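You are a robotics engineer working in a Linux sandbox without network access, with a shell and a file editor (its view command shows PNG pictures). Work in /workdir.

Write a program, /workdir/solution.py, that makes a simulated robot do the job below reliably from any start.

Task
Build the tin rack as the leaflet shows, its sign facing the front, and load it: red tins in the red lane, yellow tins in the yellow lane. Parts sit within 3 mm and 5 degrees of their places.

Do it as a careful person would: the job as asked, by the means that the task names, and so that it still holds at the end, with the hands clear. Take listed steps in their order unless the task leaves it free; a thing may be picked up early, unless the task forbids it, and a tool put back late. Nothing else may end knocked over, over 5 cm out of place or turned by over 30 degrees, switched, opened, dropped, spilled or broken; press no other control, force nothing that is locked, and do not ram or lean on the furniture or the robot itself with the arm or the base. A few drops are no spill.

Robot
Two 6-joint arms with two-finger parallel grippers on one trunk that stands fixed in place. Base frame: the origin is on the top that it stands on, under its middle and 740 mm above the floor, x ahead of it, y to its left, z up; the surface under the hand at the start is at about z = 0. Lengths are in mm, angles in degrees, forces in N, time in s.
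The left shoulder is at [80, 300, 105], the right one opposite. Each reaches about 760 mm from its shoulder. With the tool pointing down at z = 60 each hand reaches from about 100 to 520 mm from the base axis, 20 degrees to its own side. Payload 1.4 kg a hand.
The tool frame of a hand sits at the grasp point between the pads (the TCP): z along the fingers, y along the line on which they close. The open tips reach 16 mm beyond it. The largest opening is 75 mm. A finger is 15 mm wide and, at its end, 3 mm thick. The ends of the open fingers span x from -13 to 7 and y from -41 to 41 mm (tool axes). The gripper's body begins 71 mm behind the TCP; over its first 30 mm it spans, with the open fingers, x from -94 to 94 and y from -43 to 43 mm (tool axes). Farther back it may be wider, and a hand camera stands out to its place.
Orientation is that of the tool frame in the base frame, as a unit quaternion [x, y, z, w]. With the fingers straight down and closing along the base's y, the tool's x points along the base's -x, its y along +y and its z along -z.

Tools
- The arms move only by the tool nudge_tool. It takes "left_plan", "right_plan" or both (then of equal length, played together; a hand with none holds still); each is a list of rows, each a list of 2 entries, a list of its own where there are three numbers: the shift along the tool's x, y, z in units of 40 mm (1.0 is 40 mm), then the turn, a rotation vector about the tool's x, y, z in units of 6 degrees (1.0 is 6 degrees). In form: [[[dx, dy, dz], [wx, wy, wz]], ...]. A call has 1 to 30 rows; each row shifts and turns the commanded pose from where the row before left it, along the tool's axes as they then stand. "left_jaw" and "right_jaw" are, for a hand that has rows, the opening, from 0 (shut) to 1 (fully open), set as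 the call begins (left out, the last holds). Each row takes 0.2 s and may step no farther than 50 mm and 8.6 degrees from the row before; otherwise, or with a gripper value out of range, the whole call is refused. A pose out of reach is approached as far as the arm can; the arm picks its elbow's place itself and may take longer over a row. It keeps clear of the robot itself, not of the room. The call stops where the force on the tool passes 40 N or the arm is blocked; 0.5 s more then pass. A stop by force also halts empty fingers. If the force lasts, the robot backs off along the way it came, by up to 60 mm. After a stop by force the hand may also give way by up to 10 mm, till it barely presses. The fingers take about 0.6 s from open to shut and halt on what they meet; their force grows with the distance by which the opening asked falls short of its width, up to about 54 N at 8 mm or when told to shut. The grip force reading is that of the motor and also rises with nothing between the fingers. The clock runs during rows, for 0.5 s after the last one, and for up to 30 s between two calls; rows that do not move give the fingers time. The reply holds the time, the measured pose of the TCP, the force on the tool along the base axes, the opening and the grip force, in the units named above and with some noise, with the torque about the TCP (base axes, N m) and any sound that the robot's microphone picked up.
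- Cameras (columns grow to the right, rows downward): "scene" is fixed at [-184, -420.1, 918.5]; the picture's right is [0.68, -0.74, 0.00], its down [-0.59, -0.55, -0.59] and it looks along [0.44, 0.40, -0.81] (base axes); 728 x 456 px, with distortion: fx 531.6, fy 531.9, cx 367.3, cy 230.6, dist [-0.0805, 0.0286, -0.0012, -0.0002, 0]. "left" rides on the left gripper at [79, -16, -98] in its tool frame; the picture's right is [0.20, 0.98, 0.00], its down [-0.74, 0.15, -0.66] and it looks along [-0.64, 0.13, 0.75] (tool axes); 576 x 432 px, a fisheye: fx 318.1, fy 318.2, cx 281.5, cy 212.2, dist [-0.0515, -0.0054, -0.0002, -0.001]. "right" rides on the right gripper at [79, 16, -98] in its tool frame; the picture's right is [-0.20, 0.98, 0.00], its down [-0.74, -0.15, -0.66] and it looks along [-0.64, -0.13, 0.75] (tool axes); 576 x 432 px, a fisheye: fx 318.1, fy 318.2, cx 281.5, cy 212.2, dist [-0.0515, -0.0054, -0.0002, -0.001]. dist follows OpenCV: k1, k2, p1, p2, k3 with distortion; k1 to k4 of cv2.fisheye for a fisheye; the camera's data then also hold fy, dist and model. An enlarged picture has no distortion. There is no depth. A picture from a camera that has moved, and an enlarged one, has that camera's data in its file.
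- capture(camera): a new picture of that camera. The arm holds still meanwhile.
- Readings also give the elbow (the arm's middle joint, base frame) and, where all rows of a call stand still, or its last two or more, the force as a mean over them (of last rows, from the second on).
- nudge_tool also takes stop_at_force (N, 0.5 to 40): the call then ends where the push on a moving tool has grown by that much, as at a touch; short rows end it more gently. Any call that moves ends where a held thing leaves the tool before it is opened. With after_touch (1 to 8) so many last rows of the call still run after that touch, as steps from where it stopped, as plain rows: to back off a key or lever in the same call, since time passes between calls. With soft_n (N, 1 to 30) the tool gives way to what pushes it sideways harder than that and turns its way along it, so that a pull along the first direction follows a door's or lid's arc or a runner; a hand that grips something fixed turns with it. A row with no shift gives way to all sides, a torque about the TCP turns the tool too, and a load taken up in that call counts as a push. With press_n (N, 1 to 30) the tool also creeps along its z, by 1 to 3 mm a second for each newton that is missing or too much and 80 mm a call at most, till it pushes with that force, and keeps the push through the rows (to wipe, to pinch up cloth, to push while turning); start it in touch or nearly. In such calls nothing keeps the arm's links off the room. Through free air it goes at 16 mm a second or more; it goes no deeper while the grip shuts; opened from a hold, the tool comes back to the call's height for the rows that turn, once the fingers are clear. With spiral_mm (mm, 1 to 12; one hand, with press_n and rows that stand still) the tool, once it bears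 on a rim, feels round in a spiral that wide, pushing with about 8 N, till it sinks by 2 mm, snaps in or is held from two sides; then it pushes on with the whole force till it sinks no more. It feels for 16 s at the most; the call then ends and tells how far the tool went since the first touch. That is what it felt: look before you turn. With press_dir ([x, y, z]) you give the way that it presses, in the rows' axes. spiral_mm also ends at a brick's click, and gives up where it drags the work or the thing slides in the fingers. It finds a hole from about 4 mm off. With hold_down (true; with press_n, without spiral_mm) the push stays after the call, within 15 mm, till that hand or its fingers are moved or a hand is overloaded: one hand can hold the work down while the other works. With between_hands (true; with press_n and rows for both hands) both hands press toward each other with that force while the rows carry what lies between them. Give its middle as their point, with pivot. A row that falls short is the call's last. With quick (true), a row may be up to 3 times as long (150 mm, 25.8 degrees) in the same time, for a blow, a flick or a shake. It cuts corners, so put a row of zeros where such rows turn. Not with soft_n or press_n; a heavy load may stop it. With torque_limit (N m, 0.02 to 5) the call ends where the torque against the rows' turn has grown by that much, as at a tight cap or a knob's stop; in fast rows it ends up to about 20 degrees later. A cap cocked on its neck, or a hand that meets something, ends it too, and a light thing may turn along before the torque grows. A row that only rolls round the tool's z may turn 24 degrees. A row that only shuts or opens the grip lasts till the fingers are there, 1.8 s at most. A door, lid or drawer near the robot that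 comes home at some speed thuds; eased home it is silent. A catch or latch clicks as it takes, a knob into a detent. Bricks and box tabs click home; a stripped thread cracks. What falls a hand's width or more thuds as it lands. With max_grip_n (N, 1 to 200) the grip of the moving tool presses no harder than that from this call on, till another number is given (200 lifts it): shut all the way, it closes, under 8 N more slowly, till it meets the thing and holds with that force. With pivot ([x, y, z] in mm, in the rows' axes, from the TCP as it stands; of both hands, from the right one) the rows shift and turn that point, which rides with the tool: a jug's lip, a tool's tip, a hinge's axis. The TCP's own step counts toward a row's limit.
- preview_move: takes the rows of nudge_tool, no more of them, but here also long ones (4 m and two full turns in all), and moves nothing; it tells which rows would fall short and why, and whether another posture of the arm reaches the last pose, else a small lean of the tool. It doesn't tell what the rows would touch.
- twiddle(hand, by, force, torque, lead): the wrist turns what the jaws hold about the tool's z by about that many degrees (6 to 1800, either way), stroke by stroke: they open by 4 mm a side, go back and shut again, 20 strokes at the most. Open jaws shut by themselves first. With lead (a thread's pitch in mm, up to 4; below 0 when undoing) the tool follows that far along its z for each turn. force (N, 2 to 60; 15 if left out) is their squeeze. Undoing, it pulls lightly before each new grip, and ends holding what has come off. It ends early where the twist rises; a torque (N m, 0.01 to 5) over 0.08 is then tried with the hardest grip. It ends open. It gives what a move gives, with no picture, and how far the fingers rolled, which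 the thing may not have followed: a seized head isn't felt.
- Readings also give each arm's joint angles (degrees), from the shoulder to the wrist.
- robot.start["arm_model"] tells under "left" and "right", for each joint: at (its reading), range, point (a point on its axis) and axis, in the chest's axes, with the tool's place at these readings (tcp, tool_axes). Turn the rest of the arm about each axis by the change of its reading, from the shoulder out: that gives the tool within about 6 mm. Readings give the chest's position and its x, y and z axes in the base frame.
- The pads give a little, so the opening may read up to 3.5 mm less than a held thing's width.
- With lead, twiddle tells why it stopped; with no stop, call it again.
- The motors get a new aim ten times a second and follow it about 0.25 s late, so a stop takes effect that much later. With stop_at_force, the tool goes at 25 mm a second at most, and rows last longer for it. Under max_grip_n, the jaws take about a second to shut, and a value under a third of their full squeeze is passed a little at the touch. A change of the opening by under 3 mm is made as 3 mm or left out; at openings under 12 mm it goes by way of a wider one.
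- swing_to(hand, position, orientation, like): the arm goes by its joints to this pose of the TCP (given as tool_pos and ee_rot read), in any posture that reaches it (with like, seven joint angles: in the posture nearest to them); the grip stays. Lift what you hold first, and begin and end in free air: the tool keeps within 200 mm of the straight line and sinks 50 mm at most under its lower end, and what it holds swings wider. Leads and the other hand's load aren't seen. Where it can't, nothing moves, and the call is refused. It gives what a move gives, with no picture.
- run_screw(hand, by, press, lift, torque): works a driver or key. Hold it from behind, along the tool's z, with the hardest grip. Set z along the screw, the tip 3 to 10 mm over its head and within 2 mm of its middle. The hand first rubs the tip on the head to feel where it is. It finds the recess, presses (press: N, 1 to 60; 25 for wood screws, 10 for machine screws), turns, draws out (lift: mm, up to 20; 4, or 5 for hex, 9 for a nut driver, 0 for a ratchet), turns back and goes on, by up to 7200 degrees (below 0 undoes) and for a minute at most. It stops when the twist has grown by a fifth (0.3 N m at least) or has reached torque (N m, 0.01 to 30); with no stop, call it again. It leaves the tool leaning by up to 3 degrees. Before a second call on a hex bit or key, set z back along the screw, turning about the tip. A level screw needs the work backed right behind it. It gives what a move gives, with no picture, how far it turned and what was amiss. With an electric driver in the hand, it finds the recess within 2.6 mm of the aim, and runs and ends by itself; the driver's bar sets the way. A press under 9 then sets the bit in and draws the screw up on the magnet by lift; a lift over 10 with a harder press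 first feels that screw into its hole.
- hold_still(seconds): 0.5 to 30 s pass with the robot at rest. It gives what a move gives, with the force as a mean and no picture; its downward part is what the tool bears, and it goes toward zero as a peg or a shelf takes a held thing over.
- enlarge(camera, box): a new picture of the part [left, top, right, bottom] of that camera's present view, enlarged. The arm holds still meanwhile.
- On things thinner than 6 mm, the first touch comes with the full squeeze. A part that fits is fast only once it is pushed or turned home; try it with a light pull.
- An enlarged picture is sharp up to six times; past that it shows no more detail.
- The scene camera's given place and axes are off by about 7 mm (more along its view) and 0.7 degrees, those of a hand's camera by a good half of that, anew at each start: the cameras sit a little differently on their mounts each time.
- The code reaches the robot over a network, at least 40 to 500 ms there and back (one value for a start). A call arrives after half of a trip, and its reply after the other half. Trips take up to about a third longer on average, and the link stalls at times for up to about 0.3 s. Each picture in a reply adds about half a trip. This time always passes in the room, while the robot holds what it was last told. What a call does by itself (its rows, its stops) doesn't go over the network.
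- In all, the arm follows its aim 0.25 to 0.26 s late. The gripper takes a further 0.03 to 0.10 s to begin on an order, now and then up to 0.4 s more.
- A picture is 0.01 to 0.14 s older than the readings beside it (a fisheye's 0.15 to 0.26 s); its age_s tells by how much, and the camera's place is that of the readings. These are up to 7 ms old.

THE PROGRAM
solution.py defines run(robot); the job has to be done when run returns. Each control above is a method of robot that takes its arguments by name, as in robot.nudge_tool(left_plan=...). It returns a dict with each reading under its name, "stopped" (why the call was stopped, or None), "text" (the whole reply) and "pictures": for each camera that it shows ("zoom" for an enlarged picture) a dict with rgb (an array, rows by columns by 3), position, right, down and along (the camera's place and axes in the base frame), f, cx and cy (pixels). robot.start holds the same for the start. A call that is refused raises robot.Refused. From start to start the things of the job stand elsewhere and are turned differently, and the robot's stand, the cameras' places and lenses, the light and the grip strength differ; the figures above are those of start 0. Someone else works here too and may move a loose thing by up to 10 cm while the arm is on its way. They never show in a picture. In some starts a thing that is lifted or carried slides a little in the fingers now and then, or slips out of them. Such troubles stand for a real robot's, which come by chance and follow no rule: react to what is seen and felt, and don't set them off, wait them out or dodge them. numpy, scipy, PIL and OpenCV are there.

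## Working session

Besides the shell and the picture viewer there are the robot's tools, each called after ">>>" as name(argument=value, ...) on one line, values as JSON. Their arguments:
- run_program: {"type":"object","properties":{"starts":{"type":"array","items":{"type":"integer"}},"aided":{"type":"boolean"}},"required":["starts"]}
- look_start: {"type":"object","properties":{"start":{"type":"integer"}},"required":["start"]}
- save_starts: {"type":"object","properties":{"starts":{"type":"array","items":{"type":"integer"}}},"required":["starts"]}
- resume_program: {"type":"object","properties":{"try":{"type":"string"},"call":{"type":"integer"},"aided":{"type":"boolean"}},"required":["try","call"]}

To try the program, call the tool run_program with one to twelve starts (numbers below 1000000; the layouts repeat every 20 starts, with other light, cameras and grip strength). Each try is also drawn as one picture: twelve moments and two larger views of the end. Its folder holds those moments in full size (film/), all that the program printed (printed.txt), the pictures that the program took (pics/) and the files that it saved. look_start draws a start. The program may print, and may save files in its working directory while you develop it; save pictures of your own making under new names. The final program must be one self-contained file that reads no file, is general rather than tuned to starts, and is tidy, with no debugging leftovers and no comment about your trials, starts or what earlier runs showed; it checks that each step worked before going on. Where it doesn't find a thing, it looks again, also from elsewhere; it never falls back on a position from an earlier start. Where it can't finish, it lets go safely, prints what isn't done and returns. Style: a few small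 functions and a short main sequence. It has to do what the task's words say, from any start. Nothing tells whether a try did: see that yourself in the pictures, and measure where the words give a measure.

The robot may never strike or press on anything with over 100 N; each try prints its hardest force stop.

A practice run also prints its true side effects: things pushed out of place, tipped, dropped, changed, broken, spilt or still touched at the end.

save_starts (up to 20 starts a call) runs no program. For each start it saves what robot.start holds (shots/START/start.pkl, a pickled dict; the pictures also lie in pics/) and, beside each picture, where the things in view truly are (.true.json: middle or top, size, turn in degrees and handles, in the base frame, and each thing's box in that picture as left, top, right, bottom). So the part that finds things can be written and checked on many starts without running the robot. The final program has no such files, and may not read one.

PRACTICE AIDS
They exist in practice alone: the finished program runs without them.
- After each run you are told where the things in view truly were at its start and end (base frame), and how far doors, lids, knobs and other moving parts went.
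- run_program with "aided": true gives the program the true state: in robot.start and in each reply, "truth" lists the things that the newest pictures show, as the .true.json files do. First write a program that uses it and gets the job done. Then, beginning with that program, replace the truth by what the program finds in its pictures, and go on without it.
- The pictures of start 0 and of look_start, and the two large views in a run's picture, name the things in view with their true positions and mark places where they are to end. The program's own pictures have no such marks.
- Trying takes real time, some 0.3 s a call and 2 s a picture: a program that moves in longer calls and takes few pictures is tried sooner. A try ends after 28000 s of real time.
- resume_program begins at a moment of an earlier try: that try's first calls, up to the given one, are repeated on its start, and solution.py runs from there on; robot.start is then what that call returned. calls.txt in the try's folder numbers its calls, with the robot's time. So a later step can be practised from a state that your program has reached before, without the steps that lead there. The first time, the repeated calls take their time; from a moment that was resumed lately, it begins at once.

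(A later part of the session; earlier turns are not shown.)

```bash
cd /workdir; cat src/g_look.py | grep -v '^\s*log('; python3 -m pyflakes solution.py 2>&1 | head; grep -n "open(\|truth\|pickle\|log(" solution.py; awk 'length>120' solution.py | wc -l
```

```text
# ---------------------------------------------------------------- finding things

ON_TABLE, NUDGED, LYING = (8, 8, 0.2, 0.05, 0.05, 4), (6, 6, 3, 3, 3, 5), (7, 7, 1, 0.01, 0.5, 5)
TWO_WAYS = [np.eye(4), turn(Z, 180)]

# How a thing shows from above: coloured patches at a level, the least share of its edges that must match,
# the ways round that it may lie, and the heights at which it may rest, each with its doubts.
Looks = namedtuple("Looks", "patches level least ways rests")
LOOKS = {BASE: Looks([(0, 200, 244)], TOP, 0.86, TWO_WAYS + [turn(Z, yaw) @ shift(y=-18) for yaw in (90, 270)],
                     [(0, ON_TABLE), (12, (10, 10, 8, 5, 5, 5))]),
         KIT: Looks([(-23, 196, 12), (23, 196, 12)], 38, 0.76, [way @ shift(y=46) for way in TWO_WAYS],
                    [(0, ON_TABLE)]),
         RAMP: Looks([(0, 152, 36)], 24, 0.8, TWO_WAYS, [(4, (7, 7, 5, 3, 3, 5)), (TOP, (7, 7, 8, 8, 6, 5))]),
         **{tin: Looks([(0, 64, 52)], 42, 0.8, [np.eye(4)],
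                       [(36, LYING), (TIN_R, LYING), (60, (7, 7, 12, 0.01, 8, 5))]) for tin in TINS.values()}}
TABLE_VIEWS = [(330, -200), (300, -380), (500, -330), (220, -150), (300, 60), (300, 300)]


def look_at(arm, point, distance, swing=0.0, steep=15.0):
    bearing = own_bearing(arm, point) + swing
    for spread, margin, share in ((20, 40, 1), (35, 25, 0.9), (70, 25, 0.8), (180, 20, 0.7)):
        for _, q in vantages(arm, point, share * distance, bearing, steep, spread, margin):
            return travel(arm, q, opening=75)
    raise Mishap("no view of that place")


def own_bearing(arm, point):
    return np.degrees(np.arctan2(*(point - SHOULDER[arm.side])[1::-1]))


def taken(part, T):
    """Whether a like part is known to lie at the pose T."""
    twins = [other for other in part.world.parts if other is not part and other.known and other.shape is part.shape]
    return any(np.linalg.norm((twin.pose() - T)[:2, 3]) < 30 for twin in twins)


def locate(part, picture, guesses, grace=0.0):
    """Take the best fit from some guesses (pose, doubts) for a part, if it is a good one."""
    world, fits, before = part.world, [], (part.parent, part.anchor, part.world.x.copy(), part.world.P.copy())
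    for guess in guesses:
        part.put(*guess)
        fits.append(world.measure(part, picture))
    fit, (T, sigmas) = max(zip(fits, guesses), key=lambda option: merit(option[0]))
    good = sound(fit, LOOKS[part.shape].least - grace) and fit.cover > 0.75
    part.known = good and not taken(part, picture.eye.camera() @ fit.pose)
    if part.known:
        part.put(T, np.multiply(sigmas, (5, 5, 1, 1, 1, 3)))
        world.learn(picture.eye, part, fit)
    else:
        part.parent, part.anchor, world.x, world.P = before
    return part.known


def spot(parts, picture):
    """Find in one picture as many as show of some like parts that aren't known yet."""
    arm, world, shape = picture.eye, parts[0].world, parts[0].shape
    looks = LOOKS[shape]
    rests = looks.rests if world.troubles else looks.rests[:1]
    for T in sightings(picture, arm.camera(), world.blockers(arm), shape.colour, looks.patches, looks.level):
        missing = [part for part in parts if not part.known]
        on_leaflet = T[0, 3] > 500 and T[1, 3] > world.base.pose()[1, 3] - 215
        if missing and not on_leaflet and not taken(missing[0], T):
            guesses = [(T @ shift(z=level) @ way, sigmas) for level, sigmas in rests for way in looks.ways]
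            locate(missing[0], picture, guesses)


def views(world, places, arm=None):
    """Pictures of the places from above, then again from other sides."""
    for swing, place in product((0, 50, -50), places):
        point, free = np.array([*place, 20.0]), [one for one in world.arms if not one.load]
        eye = arm or min(free, key=lambda one: np.linalg.norm(point - SHOULDER[one.side]))
        with suppress(Mishap):
            make_way(eye.other, point)
            look_at(eye, point, 400, swing)
            yield eye.snap()


def search(arm, groups, places):
    """Look round till all parts of the groups are found."""
    for picture in views(arm.world, places, arm):
        for parts in groups:
            if not all(part.known for part in parts):
                spot(parts, picture)
        if all(part.known for parts in groups for part in parts):
            return
    raise Mishap("not all the parts are found")


def study(arm, part, swings, distance=340.0):
    """Look at a part from several sides, which also tells the arm's errors."""
    for swing in swings:
        with suppress(Mishap):
            make_way(arm.other, part.pose()[:3, 3])
            look_at(arm, part.pose()[:3, 3], distance, swing, 28)
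            arm.world.see(part, arm.snap())


def tell_ends(arm, ramp):
    """From above a ramp looks much the same either way round, so look at it from its side."""
    T, troubles = ramp.pose(), arm.world.troubles
    swing = np.clip((heading(T) - own_bearing(arm, T[:3, 3])) % 180 - 90, -65, 65)
    make_way(arm.other, T[:3, 3])
    look_at(arm, T[:3, 3], 280 + 30 * (troubles % 3), swing, 45 - 6 * (troubles % 3))
    middle, normal = shift(z=(RAMP_LOW + RAMP_HIGH) / 2), np.array([-SLOPE, 0, 1]) / np.hypot(SLOPE, 1)
    guesses = [(T @ middle @ turn(normal, yaw) @ inv(middle), (4, 4, 4, 2, 3, 3)) for yaw in (0, 180)]
    if not locate(ramp, arm.snap(), guesses, 0.06 * min(troubles, 3)):
        raise Mishap("the ramp is not where it was")


def make_way(arm, *points):
    """Take an arm out to its own side, if it is near one of the points."""
    side = np.sign(SHOULDER[arm.side][1])
    out = max([300] + [side * point[1] + 230 for point in points])
    if side * arm.pose()[1, 3] < out - 20:
        travel(arm, arm.nearest(shift(340, side * out, 170) @ DOWN))


def find_carrier(part, picture):
    """Find the base or the parts board, with all that stands in it, within a hand's width of where it was."""
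    world, eye, whole = part.world, picture.eye, Shape(part.shape.name)
    pieces = [part] + part.contents
    for piece in pieces:
        whole.add(piece.shape, inv(part.pose()) @ piece.pose())
    cov, solids = np.diag(np.square((14, 14, 2, 0.4, 0.4, 4))), world.blockers(eye, *pieces)
    fits = []
    for offset in sorted(product(range(-80, 81, 40), repeat=2), key=np.linalg.norm):
        if not any(sound(fit, 0.85) for fit in fits):
            fits.append(fit_shape(picture, whole, inv(eye.camera()) @ part.pose() @ shift(*offset), cov, solids))
    fit = max(fits, key=merit)
    if sound(fit, 0.6):
        T = eye.camera() @ fit.pose
        part.put(shift(*T[:2, 3]) @ turn(Z, heading(T)), ON_TABLE)
        world.learn(eye, part, fit)
    return sound(fit, 0.6)


def find_again(part):
    """Look for a part that has gone missing: where it was last, then all over the table."""
    world, last = part.world, part.pose()[:2, 3]
    places = [last] + sorted(np.array(TABLE_VIEWS), key=lambda place: np.linalg.norm(place - last))[:5]
    for i, picture in enumerate(views(world, places)):
        if i % len(places) == 0:
            if part.parent is world.kit:
                find_carrier(world.kit, picture)
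            upright = part is world.base or part.parent is world.kit
            part.known = world.see(part, picture, least=0.7, doubts=[ON_TABLE if upright else NUDGED])
            if not part.known and part.contents:
                part.known = find_carrier(part, picture)
        if not part.known and part.shape in LOOKS:
            spot([part], picture)
        if part.known:
            return bound_table(world)
    raise Mishap(f"the {part.shape.name} can't be found")


def bound_table(world):
    """The leaflet stands somewhere behind the base and the red tins, and a basket beyond the parts board."""
    backs = [part.pose()[0, 3] + 50 for part in world.parts if part.shape is TINS["red"]]
    world.leaflet[0] = max(world.leaflet[0], world.base.pose()[0, 3] + 130, *backs)
    basket = apply(world.kit.pose(), corners((-200, 200), (165, 500), (0, 100)))
    world.surroundings = standing_things(world.leaflet) + [hull(basket)]


def survey(world):
    """Find the base and all the parts."""
    left, right = world.arms
    for arm in world.arms:
        world.see(arm, arm.lens)
        arm.line(arm.pose() @ shift(60, 0, -35), 30)
    base, kit = Part(world, BASE), Part(world, KIT)
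    world.base, world.kit = base, kit
    search(left, [[base]], [(320, 60), (330, -10), (330, 130)])
    study(left, base, (40, -40))
    search(left, [[kit]], [(x, base.pose()[1, 3] + y) for x, y in ((330, 290), (290, 260), (370, 320))])
    study(left, kit, (45,), 380)
    kit.shape, plates = BARE_BOARD, [Part(world, shape) for shape, _ in PLATES]
    for plate, (_, y) in zip(plates, PLATES):
        plate.put(kit.pose() @ shift(0, y, BOARD), (0.7, 0.3, 0.1, 0.3, 0.05, 0.2), kit)
    study(right, base, (0, -40, 40))
    ramps = [Part(world, RAMP) for _ in range(2)]
    reds, yellows = ([Part(world, TINS[colour]) for _ in range(3)] for colour in ("red", "yellow"))
    search(right, [reds, yellows, ramps], TABLE_VIEWS[:4])
    world.leaflet = [450, base.pose()[1, 3]]
    bound_table(world)
    return ramps, plates[3:], plates[1:3], plates[0], reds, yellows
python3.13: No module named pyflakes
341:    r, g, b = np.moveaxis(np.log(rgb + 2), -1, 0)
1347:        return np.log(blur) + max(0, 100 - gaps[0]) / 40 + 0.5 * stale + 3 * behind
0
```

>>> run_program(starts=[197,198,199,200,203,208,209,212,214,215,227,231])

```text
start 197: the program ran to its end; ended at 832 s after 543 calls; force stops 0; side effects: none; picture: runs/059_start197/film.png
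truly, at the start (base frame, mm): tin rack base middle [350.0, 41.0, 11.0], turned -96.0 degrees; lane wall middle [306.0, 429.0, 51.0], turned -87.0 degrees; lane wall middle [308.0, 383.0, 51.0], turned -87.0 degrees; lane wall middle [310.0, 337.0, 51.0], turned -87.0 degrees; cross bar middle [312.0, 291.0, 27.0], turned 3.0 degrees; cross bar middle [314.0, 245.0, 27.0], turned 3.0 degrees; lane ramp middle [250.0, -404.0, 25.0], turned -156.0 degrees; lane ramp middle [354.0, -453.0, 23.0], turned 165.0 degrees; tomato paste tin middle [226.0, -168.0, 36.0], turned -79.0 degrees; tomato paste tin middle [314.0, -163.0, 36.0], turned -79.0 degrees; tomato paste tin middle [402.0, -158.0, 36.0], turned -79.0 degrees; chilli paste tin middle [232.0, -268.0, 36.0], turned -79.0 degrees; chilli paste tin middle [320.0, -263.0, 36.0], turned -78.0 degrees; chilli paste tin middle [408.0, -257.0, 36.0], turned -80.0 degrees; rack sign middle [317.0, 199.0, 27.0], turned 3.0 degrees; tin board middle [321.0, -276.0, 9.0], turned -87.0 degrees
truly, at the end (base frame, mm): tin rack base middle [350.0, 41.0, 11.0], turned -96.0 degrees; lane wall middle [350.0, -40.0, 54.0], turned -96.0 degrees; lane wall middle [359.0, 40.0, 54.0], turned -96.0 degrees; lane wall middle [368.0, 119.0, 54.0], turned -96.0 degrees; cross bar middle [450.0, 29.0, 85.0], turned -96.0 degrees; cross bar middle [267.0, 50.0, 61.0], turned -96.0 degrees; lane ramp middle [360.0, 79.0, 31.0], turned -96.0 degrees; lane ramp middle [352.0, 1.0, 31.0], turned -96.0 degrees; tomato paste tin middle [406.0, 75.0, 70.0], turned -6.0 degrees; tomato paste tin middle [353.0, 81.0, 65.0], turned -6.0 degrees; tomato paste tin middle [301.0, 87.0, 59.0], turned -6.0 degrees; chilli paste tin middle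 [397.0, -3.0, 70.0], turned -6.0 degrees; chilli paste tin middle [344.0, 2.0, 65.0], turned -6.0 degrees; chilli paste tin middle [292.0, 8.0, 59.0], turned -6.0 degrees; rack sign middle [239.0, 53.0, 29.0], turned -96.0 degrees; tin board middle [321.0, -276.0, 9.0], turned -87.0 degrees
The rack is built and loaded.

start 198: the program ran to its end; ended at 957 s after 578 calls; force stops 0; side effects: none; picture: runs/059_start198/film.png
truly, at the start (base frame, mm): tin rack base middle [349.0, 35.0, 11.0], turned -82.0 degrees; lane wall middle [345.0, 425.0, 51.0], turned -90.0 degrees; lane wall middle [345.0, 379.0, 51.0], turned -90.0 degrees; lane wall middle [345.0, 333.0, 51.0], turned -90.0 degrees; cross bar middle [345.0, 287.0, 27.0], turned 0.0 degrees; cross bar middle [345.0, 241.0, 27.0], turned 0.0 degrees; lane ramp middle [334.0, -355.0, 25.0], turned -90.0 degrees; lane ramp middle [460.0, -455.0, 23.0], turned 66.0 degrees; tomato paste tin middle [244.0, -174.0, 36.0], turned -101.0 degrees; tomato paste tin middle [332.0, -174.0, 36.0], turned -101.0 degrees; tomato paste tin middle [420.0, -173.0, 36.0], turned -101.0 degrees; chilli paste tin middle [245.0, -274.0, 36.0], turned -101.0 degrees; chilli paste tin middle [333.0, -274.0, 36.0], turned -101.0 degrees; chilli paste tin middle [421.0, -273.0, 36.0], turned -102.0 degrees; rack sign middle [345.0, 195.0, 27.0], turned 0.0 degrees; plywood parts board middle [345.0, 310.0, 15.0], turned -90.0 degrees
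truly, at the end (base frame, mm): tin rack base middle [349.0, 35.0, 11.0], turned -82.0 degrees; lane wall middle [369.0, -43.0, 54.0], turned -82.0 degrees; lane wall middle [358.0, 36.0, 54.0], turned -82.0 degrees; lane wall middle [347.0, 115.0, 54.0], turned -82.0 degrees; cross bar middle [450.0, 49.0, 85.0], turned -82.0 degrees; cross bar middle [267.0, 23.0, 61.0], turned -82.0 degrees; lane ramp middle [360.0, -4.0, 31.0], turned -82.0 degrees; lane ramp middle [350.0, 75.0, 31.0], turned -82.0 degrees; tomato paste tin middle [395.0, 83.0, 70.0], turned 8.0 degrees; tomato paste tin middle [343.0, 76.0, 65.0], turned 8.0 degrees; tomato paste tin middle [290.0, 68.0, 59.0], turned 8.0 degrees; chilli paste tin middle [405.0, 4.0, 71.0], turned 8.0 degrees; chilli paste tin middle [353.0, -4.0, 65.0], turned 8.0 degrees; chilli paste tin middle [301.0, -12.0, 59.0], turned 8.0 degrees; rack sign middle [239.0, 20.0, 29.0], turned -82.0 degrees; plywood parts board middle [345.0, 310.0, 15.0], turned -90.0 degrees
The rack is built and loaded.

start 199: the program ran to its end; ended at 722 s after 535 calls; force stops 0; side effects: none; picture: runs/059_start199/film.png
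truly, at the start (base frame, mm): tin rack base middle [330.0, 139.0, 11.0], turned -89.0 degrees; lane wall middle [307.0, 524.0, 51.0], turned -95.0 degrees; lane wall middle [303.0, 478.0, 51.0], turned -95.0 degrees; lane wall middle [299.0, 432.0, 51.0], turned -95.0 degrees; cross bar middle [296.0, 386.0, 27.0], turned -5.0 degrees; cross bar middle [292.0, 340.0, 27.0], turned -5.0 degrees; lane ramp middle [322.0, -233.0, 25.0], turned -97.0 degrees; lane ramp middle [386.0, -351.0, 23.0], turned 40.0 degrees; tomato paste tin middle [256.0, -43.0, 36.0], turned -104.0 degrees; tomato paste tin middle [343.0, -53.0, 36.0], turned -104.0 degrees; tomato paste tin middle [431.0, -63.0, 36.0], turned -104.0 degrees; chilli paste tin middle [244.0, -142.0, 36.0], turned -104.0 degrees; chilli paste tin middle [332.0, -152.0, 36.0], turned -103.0 degrees; chilli paste tin middle [419.0, -163.0, 36.0], turned -104.0 degrees; rack sign middle [288.0, 295.0, 27.0], turned -5.0 degrees; tin board middle [330.0, -165.0, 9.0], turned -97.0 degrees
truly, at the end (base frame, mm): tin rack base middle [330.0, 139.0, 11.0], turned -89.0 degrees; lane wall middle [342.0, 59.0, 54.0], turned -89.0 degrees; lane wall middle [340.0, 139.0, 54.0], turned -89.0 degrees; lane wall middle [339.0, 219.0, 54.0], turned -89.0 degrees; cross bar middle [433.0, 140.0, 85.0], turned 91.0 degrees; cross bar middle [248.0, 138.0, 61.0], turned -89.0 degrees; lane ramp middle [336.0, 180.0, 31.0], turned -90.0 degrees; lane ramp middle [337.0, 99.0, 31.0], turned -89.0 degrees; tomato paste tin middle [382.0, 178.0, 70.0], turned 1.0 degrees; tomato paste tin middle [329.0, 180.0, 65.0], turned 1.0 degrees; tomato paste tin middle [277.0, 178.0, 59.0], turned 1.0 degrees; chilli paste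 tin middle [383.0, 102.0, 70.0], turned 1.0 degrees; chilli paste tin middle [331.0, 101.0, 65.0], turned 1.0 degrees; chilli paste tin middle [278.0, 100.0, 59.0], turned 1.0 degrees; rack sign middle [219.0, 138.0, 29.0], turned -90.0 degrees; tin board middle [330.0, -165.0, 9.0], turned -97.0 degrees
The rack is built and loaded.

start 200: the program ran to its end; ended at 730 s after 538 calls; force stops 0; side effects: none; picture: runs/059_start200/film.png
truly, at the start (base frame, mm): tin rack base middle [318.0, 66.0, 11.0], turned -94.0 degrees; lane wall middle [310.0, 468.0, 51.0], turned -99.0 degrees; lane wall middle [303.0, 423.0, 51.0], turned -99.0 degrees; lane wall middle [296.0, 377.0, 51.0], turned -99.0 degrees; cross bar middle [289.0, 332.0, 27.0], turned -9.0 degrees; cross bar middle [282.0, 286.0, 27.0], turned -9.0 degrees; lane ramp middle [279.0, -310.0, 25.0], turned 80.0 degrees; lane ramp middle [317.0, -409.0, 25.0], turned 47.0 degrees; tomato paste tin middle [255.0, -119.0, 36.0], turned -101.0 degrees; tomato paste tin middle [341.0, -137.0, 36.0], turned -101.0 degrees; tomato paste tin middle [428.0, -155.0, 36.0], turned -101.0 degrees; chilli paste tin middle [235.0, -217.0, 36.0], turned -101.0 degrees; chilli paste tin middle [321.0, -235.0, 36.0], turned -101.0 degrees; chilli paste tin middle [407.0, -253.0, 36.0], turned -101.0 degrees; rack sign middle [275.0, 241.0, 27.0], turned -9.0 degrees; tin board middle [318.0, -248.0, 9.0], turned -102.0 degrees
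truly, at the end (base frame, mm): tin rack base middle [318.0, 66.0, 11.0], turned -94.0 degrees; lane wall middle [323.0, -15.0, 54.0], turned -94.0 degrees; lane wall middle [328.0, 65.0, 54.0], turned -94.0 degrees; lane wall middle [334.0, 144.0, 54.0], turned -94.0 degrees; cross bar middle [420.0, 58.0, 85.0], turned 86.0 degrees; cross bar middle [236.0, 71.0, 61.0], turned -94.0 degrees; lane ramp middle [322.0, 25.0, 31.0], turned -94.0 degrees; lane ramp middle [328.0, 105.0, 31.0], turned -94.0 degrees; tomato paste tin middle [373.0, 101.0, 70.0], turned -4.0 degrees; tomato paste tin middle [321.0, 104.0, 65.0], turned -4.0 degrees; tomato paste tin middle [268.0, 107.0, 59.0], turned -4.0 degrees; chilli paste tin middle [368.0, 24.0, 71.0], turned -4.0 degrees; chilli paste tin middle [315.0, 27.0, 65.0], turned -4.0 degrees; chilli paste tin middle [263.0, 30.0, 59.0], turned -4.0 degrees; rack sign middle [207.0, 73.0, 29.0], turned -94.0 degrees; tin board middle [318.0, -248.0, 9.0], turned -102.0 degrees
The rack is built and loaded.

start 203: the program ran to its end; ended at 826 s after 569 calls; force stops 0; side effects: none; picture: runs/059_start203/film.png
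truly, at the start (base frame, mm): tin rack base middle [318.0, 132.0, 11.0], turned -85.0 degrees; lane wall middle [333.0, 517.0, 51.0], turned -88.0 degrees; lane wall middle [335.0, 471.0, 51.0], turned -88.0 degrees; lane wall middle [337.0, 425.0, 51.0], turned -88.0 degrees; cross bar middle [339.0, 379.0, 27.0], turned 2.0 degrees; cross bar middle [341.0, 333.0, 27.0], turned 2.0 degrees; lane ramp middle [556.0, -334.0, 16.0], turned 80.0 degrees; lane ramp middle [287.0, -364.0, 23.0], turned -10.0 degrees; tomato paste tin middle [239.0, -76.0, 36.0], turned -83.0 degrees; tomato paste tin middle [327.0, -73.0, 36.0], turned -83.0 degrees; tomato paste tin middle [415.0, -69.0, 36.0], turned -83.0 degrees; chilli paste tin middle [243.0, -176.0, 36.0], turned -83.0 degrees; chilli paste tin middle [331.0, -173.0, 36.0], turned -83.0 degrees; chilli paste tin middle [419.0, -169.0, 36.0], turned -83.0 degrees; rack sign middle [343.0, 287.0, 27.0], turned 2.0 degrees; plywood parts board middle [338.0, 402.0, 15.0], turned -88.0 degrees
truly, at the end (base frame, mm): tin rack base middle [318.0, 132.0, 11.0], turned -85.0 degrees; lane wall middle [335.0, 53.0, 54.0], turned -85.0 degrees; lane wall middle [328.0, 133.0, 54.0], turned -85.0 degrees; lane wall middle [320.0, 212.0, 54.0], turned -85.0 degrees; cross bar middle [419.0, 141.0, 85.0], turned 95.0 degrees; cross bar middle [236.0, 124.0, 61.0], turned -85.0 degrees; lane ramp middle [328.0, 93.0, 31.0], turned -85.0 degrees; lane ramp middle [321.0, 173.0, 31.0], turned -85.0 degrees; tomato paste tin middle [366.0, 178.0, 70.0], turned 5.0 degrees; tomato paste tin middle [314.0, 171.0, 65.0], turned 5.0 degrees; tomato paste tin middle [261.0, 165.0, 59.0], turned 5.0 degrees; chilli paste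 tin middle [373.0, 97.0, 70.0], turned 5.0 degrees; chilli paste tin middle [321.0, 93.0, 65.0], turned 5.0 degrees; chilli paste tin middle [268.0, 89.0, 59.0], turned 5.0 degrees; rack sign middle [207.0, 122.0, 29.0], turned -85.0 degrees; plywood parts board middle [338.0, 402.0, 15.0], turned -87.0 degrees
The rack is built and loaded.

start 208: the program ran to its end; ended at 819 s after 540 calls; force stops 0; side effects: none; picture: runs/059_start208/film.png
truly, at the start (base frame, mm): tin rack base middle [284.0, 118.0, 11.0], turned -84.0 degrees; lane wall middle [292.0, 523.0, 51.0], turned -88.0 degrees; lane wall middle [293.0, 477.0, 51.0], turned -88.0 degrees; lane wall middle [295.0, 431.0, 51.0], turned -88.0 degrees; cross bar middle [296.0, 385.0, 27.0], turned 2.0 degrees; cross bar middle [298.0, 339.0, 27.0], turned 2.0 degrees; lane ramp middle [551.0, -302.0, 16.0], turned 11.0 degrees; lane ramp middle [267.0, -355.0, 22.0], turned 47.0 degrees; tomato paste tin middle [188.0, -63.0, 36.0], turned -84.0 degrees; tomato paste tin middle [276.0, -60.0, 36.0], turned -85.0 degrees; tomato paste tin middle [364.0, -56.0, 36.0], turned -85.0 degrees; chilli paste tin middle [192.0, -163.0, 36.0], turned -84.0 degrees; chilli paste tin middle [280.0, -160.0, 36.0], turned -84.0 degrees; chilli paste tin middle [368.0, -156.0, 36.0], turned -85.0 degrees; rack sign middle [299.0, 293.0, 27.0], turned 2.0 degrees; plywood parts board middle [296.0, 408.0, 15.0], turned -88.0 degrees
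truly, at the end (base frame, mm): tin rack base middle [284.0, 118.0, 11.0], turned -84.0 degrees; lane wall middle [301.0, 39.0, 54.0], turned -84.0 degrees; lane wall middle [293.0, 119.0, 54.0], turned -84.0 degrees; lane wall middle [285.0, 198.0, 54.0], turned -84.0 degrees; cross bar middle [385.0, 128.0, 85.0], turned -84.0 degrees; cross bar middle [201.0, 109.0, 61.0], turned -84.0 degrees; lane ramp middle [294.0, 79.0, 31.0], turned -84.0 degrees; lane ramp middle [286.0, 158.0, 31.0], turned -84.0 degrees; tomato paste tin middle [332.0, 162.0, 70.0], turned 6.0 degrees; tomato paste tin middle [279.0, 156.0, 65.0], turned 6.0 degrees; tomato paste tin middle [227.0, 150.0, 59.0], turned 6.0 degrees; chilli paste tin middle [339.0, 85.0, 70.0], turned 6.0 degrees; chilli paste tin middle [287.0, 78.0, 65.0], turned 6.0 degrees; chilli paste tin middle [235.0, 73.0, 59.0], turned 6.0 degrees; rack sign middle [174.0, 108.0, 29.0], turned -84.0 degrees; plywood parts board middle [296.0, 408.0, 15.0], turned -88.0 degrees
The rack is built and loaded.

start 209: the program ran to its end; ended at 955 s after 657 calls; force stops 0; side effects: none; picture: runs/059_start209/film.png
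truly, at the start (base frame, mm): tin rack base middle [338.0, 67.0, 11.0], turned -95.0 degrees; lane wall middle [340.0, 483.0, 51.0], turned -91.0 degrees; lane wall middle [339.0, 437.0, 51.0], turned -91.0 degrees; lane wall middle [339.0, 391.0, 51.0], turned -91.0 degrees; cross bar middle [338.0, 345.0, 27.0], turned -1.0 degrees; cross bar middle [337.0, 299.0, 27.0], turned -1.0 degrees; lane ramp middle [356.0, -312.0, 25.0], turned 88.0 degrees; lane ramp middle [538.0, -351.0, 21.0], turned 84.0 degrees; tomato paste tin middle [241.0, -102.0, 36.0], turned -103.0 degrees; tomato paste tin middle [329.0, -102.0, 36.0], turned -103.0 degrees; tomato paste tin middle [417.0, -103.0, 36.0], turned -103.0 degrees; chilli paste tin middle [241.0, -202.0, 36.0], turned -103.0 degrees; chilli paste tin middle [329.0, -202.0, 36.0], turned -103.0 degrees; chilli paste tin middle [417.0, -203.0, 36.0], turned -104.0 degrees; rack sign middle [337.0, 253.0, 27.0], turned -1.0 degrees; plywood parts board middle [338.0, 368.0, 15.0], turned -91.0 degrees
truly, at the end (base frame, mm): tin rack base middle [338.0, 67.0, 11.0], turned -95.0 degrees; lane wall middle [340.0, -14.0, 54.0], turned -95.0 degrees; lane wall middle [348.0, 66.0, 54.0], turned -95.0 degrees; lane wall middle [355.0, 145.0, 54.0], turned -95.0 degrees; cross bar middle [439.0, 57.0, 85.0], turned -95.0 degrees; cross bar middle [256.0, 74.0, 61.0], turned -95.0 degrees; lane ramp middle [348.0, 105.0, 31.0], turned -95.0 degrees; tomato paste tin middle [394.0, 104.0, 70.0], turned -5.0 degrees; tomato paste tin middle [341.0, 108.0, 65.0], turned -5.0 degrees; tomato paste tin middle [288.0, 110.0, 59.0], turned -5.0 degrees; chilli paste tin middle [386.0, 24.0, 70.0], turned -5.0 degrees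; chilli paste tin middle [334.0, 29.0, 65.0], turned -5.0 degrees; chilli paste tin middle [281.0, 34.0, 59.0], turned -5.0 degrees; rack sign middle [227.0, 76.0, 29.0], turned -95.0 degrees; plywood parts board middle [338.0, 369.0, 15.0], turned -91.0 degrees; tin board middle [329.0, -215.0, 9.0], turned -90.0 degrees
The rack is built and loaded.

start 212: the program ran to its end; ended at 871 s after 559 calls; force stops 0; side effects: none; picture: runs/059_start212/film.png
truly, at the start (base frame, mm): tin rack base middle [295.0, 117.0, 11.0], turned -94.0 degrees; lane wall middle [275.0, 528.0, 51.0], turned -84.0 degrees; lane wall middle [280.0, 482.0, 51.0], turned -84.0 degrees; lane wall middle [285.0, 436.0, 51.0], turned -84.0 degrees; cross bar middle [290.0, 390.0, 27.0], turned 6.0 degrees; cross bar middle [295.0, 345.0, 27.0], turned 6.0 degrees; lane ramp middle [540.0, -306.0, 16.0], turned 107.0 degrees; lane ramp middle [270.0, -385.0, 16.0], turned 70.0 degrees; tomato paste tin middle [189.0, -49.0, 36.0], turned -91.0 degrees; tomato paste tin middle [277.0, -51.0, 36.0], turned -91.0 degrees; tomato paste tin middle [365.0, -54.0, 36.0], turned -92.0 degrees; chilli paste tin middle [187.0, -149.0, 36.0], turned -91.0 degrees; chilli paste tin middle [275.0, -151.0, 36.0], turned -91.0 degrees; chilli paste tin middle [363.0, -154.0, 36.0], turned -92.0 degrees; rack sign middle [300.0, 299.0, 27.0], turned 6.0 degrees; plywood parts board middle [287.0, 413.0, 15.0], turned -84.0 degrees
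truly, at the end (base frame, mm): tin rack base middle [295.0, 117.0, 11.0], turned -94.0 degrees; lane wall middle [300.0, 36.0, 54.0], turned -94.0 degrees; lane wall middle [305.0, 116.0, 54.0], turned -94.0 degrees; lane wall middle [310.0, 196.0, 54.0], turned -94.0 degrees; cross bar middle [397.0, 110.0, 85.0], turned 86.0 degrees; cross bar middle [213.0, 122.0, 61.0], turned -94.0 degrees; lane ramp middle [299.0, 76.0, 31.0], turned -94.0 degrees; lane ramp middle [304.0, 156.0, 31.0], turned -94.0 degrees; tomato paste tin middle [350.0, 154.0, 70.0], turned -4.0 degrees; tomato paste tin middle [297.0, 155.0, 65.0], turned -4.0 degrees; tomato paste tin middle [245.0, 159.0, 59.0], turned -4.0 degrees; chilli paste tin middle [345.0, 76.0, 70.0], turned -4.0 degrees; chilli paste tin middle [292.0, 77.0, 65.0], turned -4.0 degrees; chilli paste tin middle [240.0, 82.0, 59.0], turned -4.0 degrees; rack sign middle [184.0, 125.0, 29.0], turned -94.0 degrees; plywood parts board middle [287.0, 414.0, 15.0], turned -84.0 degrees
The rack is built and loaded.

start 214: the program ran to its end; ended at 1122 s after 611 calls; force stops 0; side effects: none; picture: runs/059_start214/film.png
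truly, at the start (base frame, mm): tin rack base middle [359.0, -20.0, 11.0], turned -87.0 degrees; lane wall middle [332.0, 381.0, 51.0], turned -97.0 degrees; lane wall middle [327.0, 335.0, 51.0], turned -97.0 degrees; lane wall middle [321.0, 289.0, 51.0], turned -97.0 degrees; cross bar middle [316.0, 244.0, 27.0], turned -7.0 degrees; cross bar middle [310.0, 198.0, 27.0], turned -7.0 degrees; lane ramp middle [605.0, -347.0, 16.0], turned 63.0 degrees; lane ramp middle [292.0, -474.0, 25.0], turned 84.0 degrees; tomato paste tin middle [230.0, -244.0, 36.0], turned -76.0 degrees; tomato paste tin middle [317.0, -233.0, 36.0], turned -76.0 degrees; tomato paste tin middle [404.0, -221.0, 36.0], turned -76.0 degrees; chilli paste tin middle [243.0, -344.0, 36.0], turned -76.0 degrees; chilli paste tin middle [330.0, -332.0, 36.0], turned -76.0 degrees; chilli paste tin middle [417.0, -320.0, 36.0], turned -76.0 degrees; rack sign middle [305.0, 152.0, 27.0], turned -7.0 degrees; plywood parts board middle [318.0, 266.0, 15.0], turned -97.0 degrees
truly, at the end (base frame, mm): tin rack base middle [359.0, -20.0, 11.0], turned -87.0 degrees; lane wall middle [373.0, -99.0, 54.0], turned -87.0 degrees; lane wall middle [368.0, -19.0, 54.0], turned -87.0 degrees; lane wall middle [364.0, 60.0, 54.0], turned -87.0 degrees; cross bar middle [460.0, -14.0, 85.0], turned -87.0 degrees; cross bar middle [276.0, -25.0, 61.0], turned -87.0 degrees; lane ramp middle [363.0, 20.0, 31.0], turned -87.0 degrees; lane ramp middle [368.0, -60.0, 31.0], turned -87.0 degrees; tomato paste tin middle [408.0, 24.0, 70.0], turned 3.0 degrees; tomato paste tin middle [356.0, 18.0, 65.0], turned 3.0 degrees; tomato paste tin middle [303.0, 15.0, 59.0], turned 3.0 degrees; chilli paste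 tin middle [413.0, -55.0, 70.0], turned 3.0 degrees; chilli paste tin middle [360.0, -59.0, 65.0], turned 3.0 degrees; chilli paste tin middle [308.0, -62.0, 59.0], turned 3.0 degrees; rack sign middle [248.0, -27.0, 29.0], turned -87.0 degrees; plywood parts board middle [318.0, 267.0, 15.0], turned -97.0 degrees
The rack is built and loaded.

start 215: the program ran to its end; ended at 1104 s after 661 calls; force stops 0; side effects: none; picture: runs/059_start215/film.png
truly, at the start (base frame, mm): tin rack base middle [295.0, 28.0, 11.0], turned 5.0 degrees; lane wall middle [345.0, 425.0, 51.0], turned -90.0 degrees; lane wall middle [345.0, 379.0, 51.0], turned -90.0 degrees; lane wall middle [345.0, 333.0, 51.0], turned -90.0 degrees; cross bar middle [345.0, 287.0, 27.0], turned 0.0 degrees; cross bar middle [345.0, 241.0, 27.0], turned 0.0 degrees; lane ramp middle [345.0, -338.0, 25.0], turned -90.0 degrees; lane ramp middle [469.0, -447.0, 23.0], turned -30.0 degrees; tomato paste tin middle [257.0, -157.0, 36.0], turned -105.0 degrees; tomato paste tin middle [345.0, -157.0, 36.0], turned -106.0 degrees; tomato paste tin middle [433.0, -157.0, 36.0], turned -106.0 degrees; chilli paste tin middle [257.0, -257.0, 36.0], turned -105.0 degrees; chilli paste tin middle [345.0, -257.0, 36.0], turned -105.0 degrees; chilli paste tin middle [433.0, -257.0, 36.0], turned -106.0 degrees; rack sign middle [345.0, 195.0, 27.0], turned 0.0 degrees; plywood parts board middle [345.0, 310.0, 15.0], turned -90.0 degrees
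truly, at the end (base frame, mm): tin rack base middle [302.0, 42.0, 11.0], turned -89.0 degrees; lane wall middle [313.0, -38.0, 54.0], turned -89.0 degrees; lane wall middle [312.0, 42.0, 54.0], turned -89.0 degrees; lane wall middle [311.0, 122.0, 54.0], turned -90.0 degrees; cross bar middle [404.0, 43.0, 85.0], turned -89.0 degrees; cross bar middle [220.0, 41.0, 61.0], turned -89.0 degrees; lane ramp middle [308.0, 82.0, 31.0], turned -90.0 degrees; lane ramp middle [309.0, 2.0, 31.0], turned -89.0 degrees; tomato paste tin middle [354.0, 84.0, 70.0], turned 1.0 degrees; tomato paste tin middle [301.0, 84.0, 65.0], turned 1.0 degrees; tomato paste tin middle [249.0, 81.0, 59.0], turned 1.0 degrees; chilli paste tin middle [355.0, 4.0, 70.0], turned 1.0 degrees; chilli paste tin middle [302.0, 4.0, 65.0], turned 1.0 degrees; chilli paste tin middle [249.0, 1.0, 59.0], turned 1.0 degrees; rack sign middle [191.0, 41.0, 29.0], turned -90.0 degrees; tin board middle [345.0, -270.0, 9.0], turned -90.0 degrees
The rack is built and loaded.

start 227: the program ran to its end; ended at 877 s after 648 calls; force stops 0; side effects: none; picture: runs/059_start227/film.png
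truly, at the start (base frame, mm): tin rack base middle [339.0, 28.0, 11.0], turned 104.0 degrees; lane wall middle [307.0, 433.0, 51.0], turned -91.0 degrees; lane wall middle [307.0, 387.0, 51.0], turned -91.0 degrees; lane wall middle [306.0, 341.0, 51.0], turned -91.0 degrees; cross bar middle [305.0, 295.0, 27.0], turned -1.0 degrees; cross bar middle [304.0, 249.0, 27.0], turned -1.0 degrees; lane ramp middle [381.0, -493.0, 16.0], turned 59.0 degrees; lane ramp middle [348.0, -356.0, 25.0], turned 97.0 degrees; tomato paste tin middle [257.0, -157.0, 36.0], turned -89.0 degrees; tomato paste tin middle [345.0, -157.0, 36.0], turned -90.0 degrees; tomato paste tin middle [433.0, -157.0, 36.0], turned -90.0 degrees; chilli paste tin middle [257.0, -257.0, 36.0], turned -89.0 degrees; chilli paste tin middle [345.0, -257.0, 36.0], turned -89.0 degrees; chilli paste tin middle [433.0, -257.0, 36.0], turned -90.0 degrees; rack sign middle [303.0, 203.0, 27.0], turned -1.0 degrees; tin board middle [345.0, -270.0, 9.0], turned -90.0 degrees
truly, at the end (base frame, mm): tin rack base middle [304.0, 47.0, 11.0], turned -90.0 degrees; lane wall middle [313.0, -33.0, 54.0], turned -90.0 degrees; lane wall middle [313.0, 47.0, 54.0], turned -90.0 degrees; lane wall middle [313.0, 127.0, 54.0], turned -90.0 degrees; cross bar middle [406.0, 46.0, 85.0], turned -90.0 degrees; cross bar middle [221.0, 47.0, 61.0], turned -90.0 degrees; lane ramp middle [310.0, 7.0, 31.0], turned -90.0 degrees; lane ramp middle [310.0, 87.0, 31.0], turned -90.0 degrees; tomato paste tin middle [356.0, 87.0, 70.0], turned 0.0 degrees; tomato paste tin middle [303.0, 88.0, 65.0], turned 0.0 degrees; tomato paste tin middle [250.0, 88.0, 59.0], turned 0.0 degrees; chilli paste tin middle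 [356.0, 8.0, 70.0], turned 0.0 degrees; chilli paste tin middle [303.0, 9.0, 65.0], turned 0.0 degrees; chilli paste tin middle [251.0, 9.0, 59.0], turned 0.0 degrees; rack sign middle [193.0, 47.0, 29.0], turned -90.0 degrees; tin board middle [345.0, -270.0, 9.0], turned -90.0 degrees
The rack is built and loaded.

start 231: the program ran to its end; ended at 849 s after 589 calls; force stops 0; side effects: none; picture: runs/059_start231/film.png
truly, at the start (base frame, mm): tin rack base middle [366.0, 44.0, 11.0], turned 91.0 degrees; lane wall middle [299.0, 431.0, 51.0], turned -91.0 degrees; lane wall middle [299.0, 385.0, 51.0], turned -91.0 degrees; lane wall middle [298.0, 339.0, 51.0], turned -91.0 degrees; cross bar middle [298.0, 293.0, 27.0], turned -1.0 degrees; cross bar middle [297.0, 247.0, 27.0], turned -1.0 degrees; lane ramp middle [157.0, -111.0, 16.0], turned -13.0 degrees; lane ramp middle [324.0, -382.0, 25.0], turned -83.0 degrees; tomato paste tin middle [254.0, -194.0, 36.0], turned -92.0 degrees; tomato paste tin middle [342.0, -198.0, 36.0], turned -92.0 degrees; tomato paste tin middle [430.0, -201.0, 36.0], turned -92.0 degrees; chilli paste tin middle [250.0, -294.0, 36.0], turned -92.0 degrees; chilli paste tin middle [338.0, -298.0, 36.0], turned -92.0 degrees; chilli paste tin middle [426.0, -301.0, 36.0], turned -92.0 degrees; rack sign middle [296.0, 201.0, 27.0], turned -1.0 degrees; tin board middle [337.0, -311.0, 9.0], turned -92.0 degrees
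truly, at the end (base frame, mm): tin rack base middle [324.0, -1.0, 11.0], turned -90.0 degrees; lane wall middle [334.0, -81.0, 54.0], turned -90.0 degrees; lane wall middle [334.0, -1.0, 54.0], turned -90.0 degrees; lane wall middle [333.0, 79.0, 54.0], turned -90.0 degrees; cross bar middle [426.0, 0.0, 85.0], turned -90.0 degrees; cross bar middle [241.0, -2.0, 61.0], turned -90.0 degrees; lane ramp middle [331.0, -42.0, 31.0], turned -90.0 degrees; lane ramp middle [331.0, 38.0, 31.0], turned -90.0 degrees; tomato paste tin middle [376.0, 41.0, 70.0], turned 0.0 degrees; tomato paste tin middle [323.0, 40.0, 65.0], turned 0.0 degrees; tomato paste tin middle [271.0, 37.0, 59.0], turned 0.0 degrees; chilli paste tin middle [376.0, -39.0, 70.0], turned 0.0 degrees; chilli paste tin middle [324.0, -40.0, 65.0], turned 0.0 degrees; chilli paste tin middle [271.0, -40.0, 59.0], turned 0.0 degrees; rack sign middle [213.0, -1.0, 29.0], turned -90.0 degrees; tin board middle [337.0, -311.0, 9.0], turned -92.0 degrees
The rack is built and loaded.
```

```bash
cd /workdir; cmp solution.py final_v12.py && echo same; ls runs/059_start209 runs/059_start209/film; ls runs/059_start209/pics | tail -8; head -c 900 runs/059_start209/calls.txt; echo; for d in runs/059_*; do echo $d $(grep -ci "left the tool\|thud\|blocked\|stopped" $d/calls.txt); grep -i "left the tool\|thud\|blocked\|stopped" $d/calls.txt | cut -c1-220; done
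```

```text
same
runs/059_start209:
calls.txt
film
film.png
pics
printed.txt
solution.py

runs/059_start209/film:
00_0s.png
01_34s.png
02_77s.png
03_117s.png
04_170s.png
05_239s.png
06_298s.png
07_413s.png
08_566s.png
09_699s.png
10_819s.png
11_955s.png
697_zoom.json
697_zoom.png
698_zoom.json
698_zoom.png
703_zoom.json
703_zoom.png
704_zoom.json
704_zoom.png
1 1.5 s nudge_tool
2 3.0 s nudge_tool
3 3.3 s preview_move
4 5.6 s nudge_tool
5 5.7 s capture
6 10.8 s preview_move
7 12.5 s nudge_tool
8 12.6 s capture
9 13.1 s preview_move
10 17.6 s nudge_tool
11 17.8 s capture
12 18.3 s preview_move
13 20.5 s nudge_tool
14 20.7 s capture
15 23.5 s preview_move
16 28.8 s nudge_tool
17 29.0 s capture
18 29.5 s preview_move
19 32.2 s nudge_tool
20 32.4 s capture
21 32.9 s preview_move
22 34.0 s nudge_tool
23 34.1 s capture
24 34.7 s preview_move
25 39.2 s nudge_tool
26 39.3 s capture
27 39.9 s preview_move
28 41.9 s nudge_tool
29 42.1 s capture
30 45.6 s preview_move
31 48.9 s nudge_tool
32 49.0 s capture
33 57.8 s preview_move
34 60.3 s nudge_tool
35 60.5 s capture
36 62.0 s preview_move
37 66.3 s nudge_tool
38 66.5 s capture
39 68.7 s preview_move
40 71.4 s nudge_tool
41 71.6 s preview_move
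42 73.5 s nudge_tool
43 73.6 s capture
44 75.5 s nudge_tool
4
runs/059_start197 0
runs/059_start198 0
runs/059_start199 0
runs/059_start200 0
runs/059_start203 0
runs/059_start208 0
runs/059_start209 0
runs/059_start212 0
runs/059_start214 0
runs/059_start215 0
runs/059_start227 0
runs/059_start231 0
```

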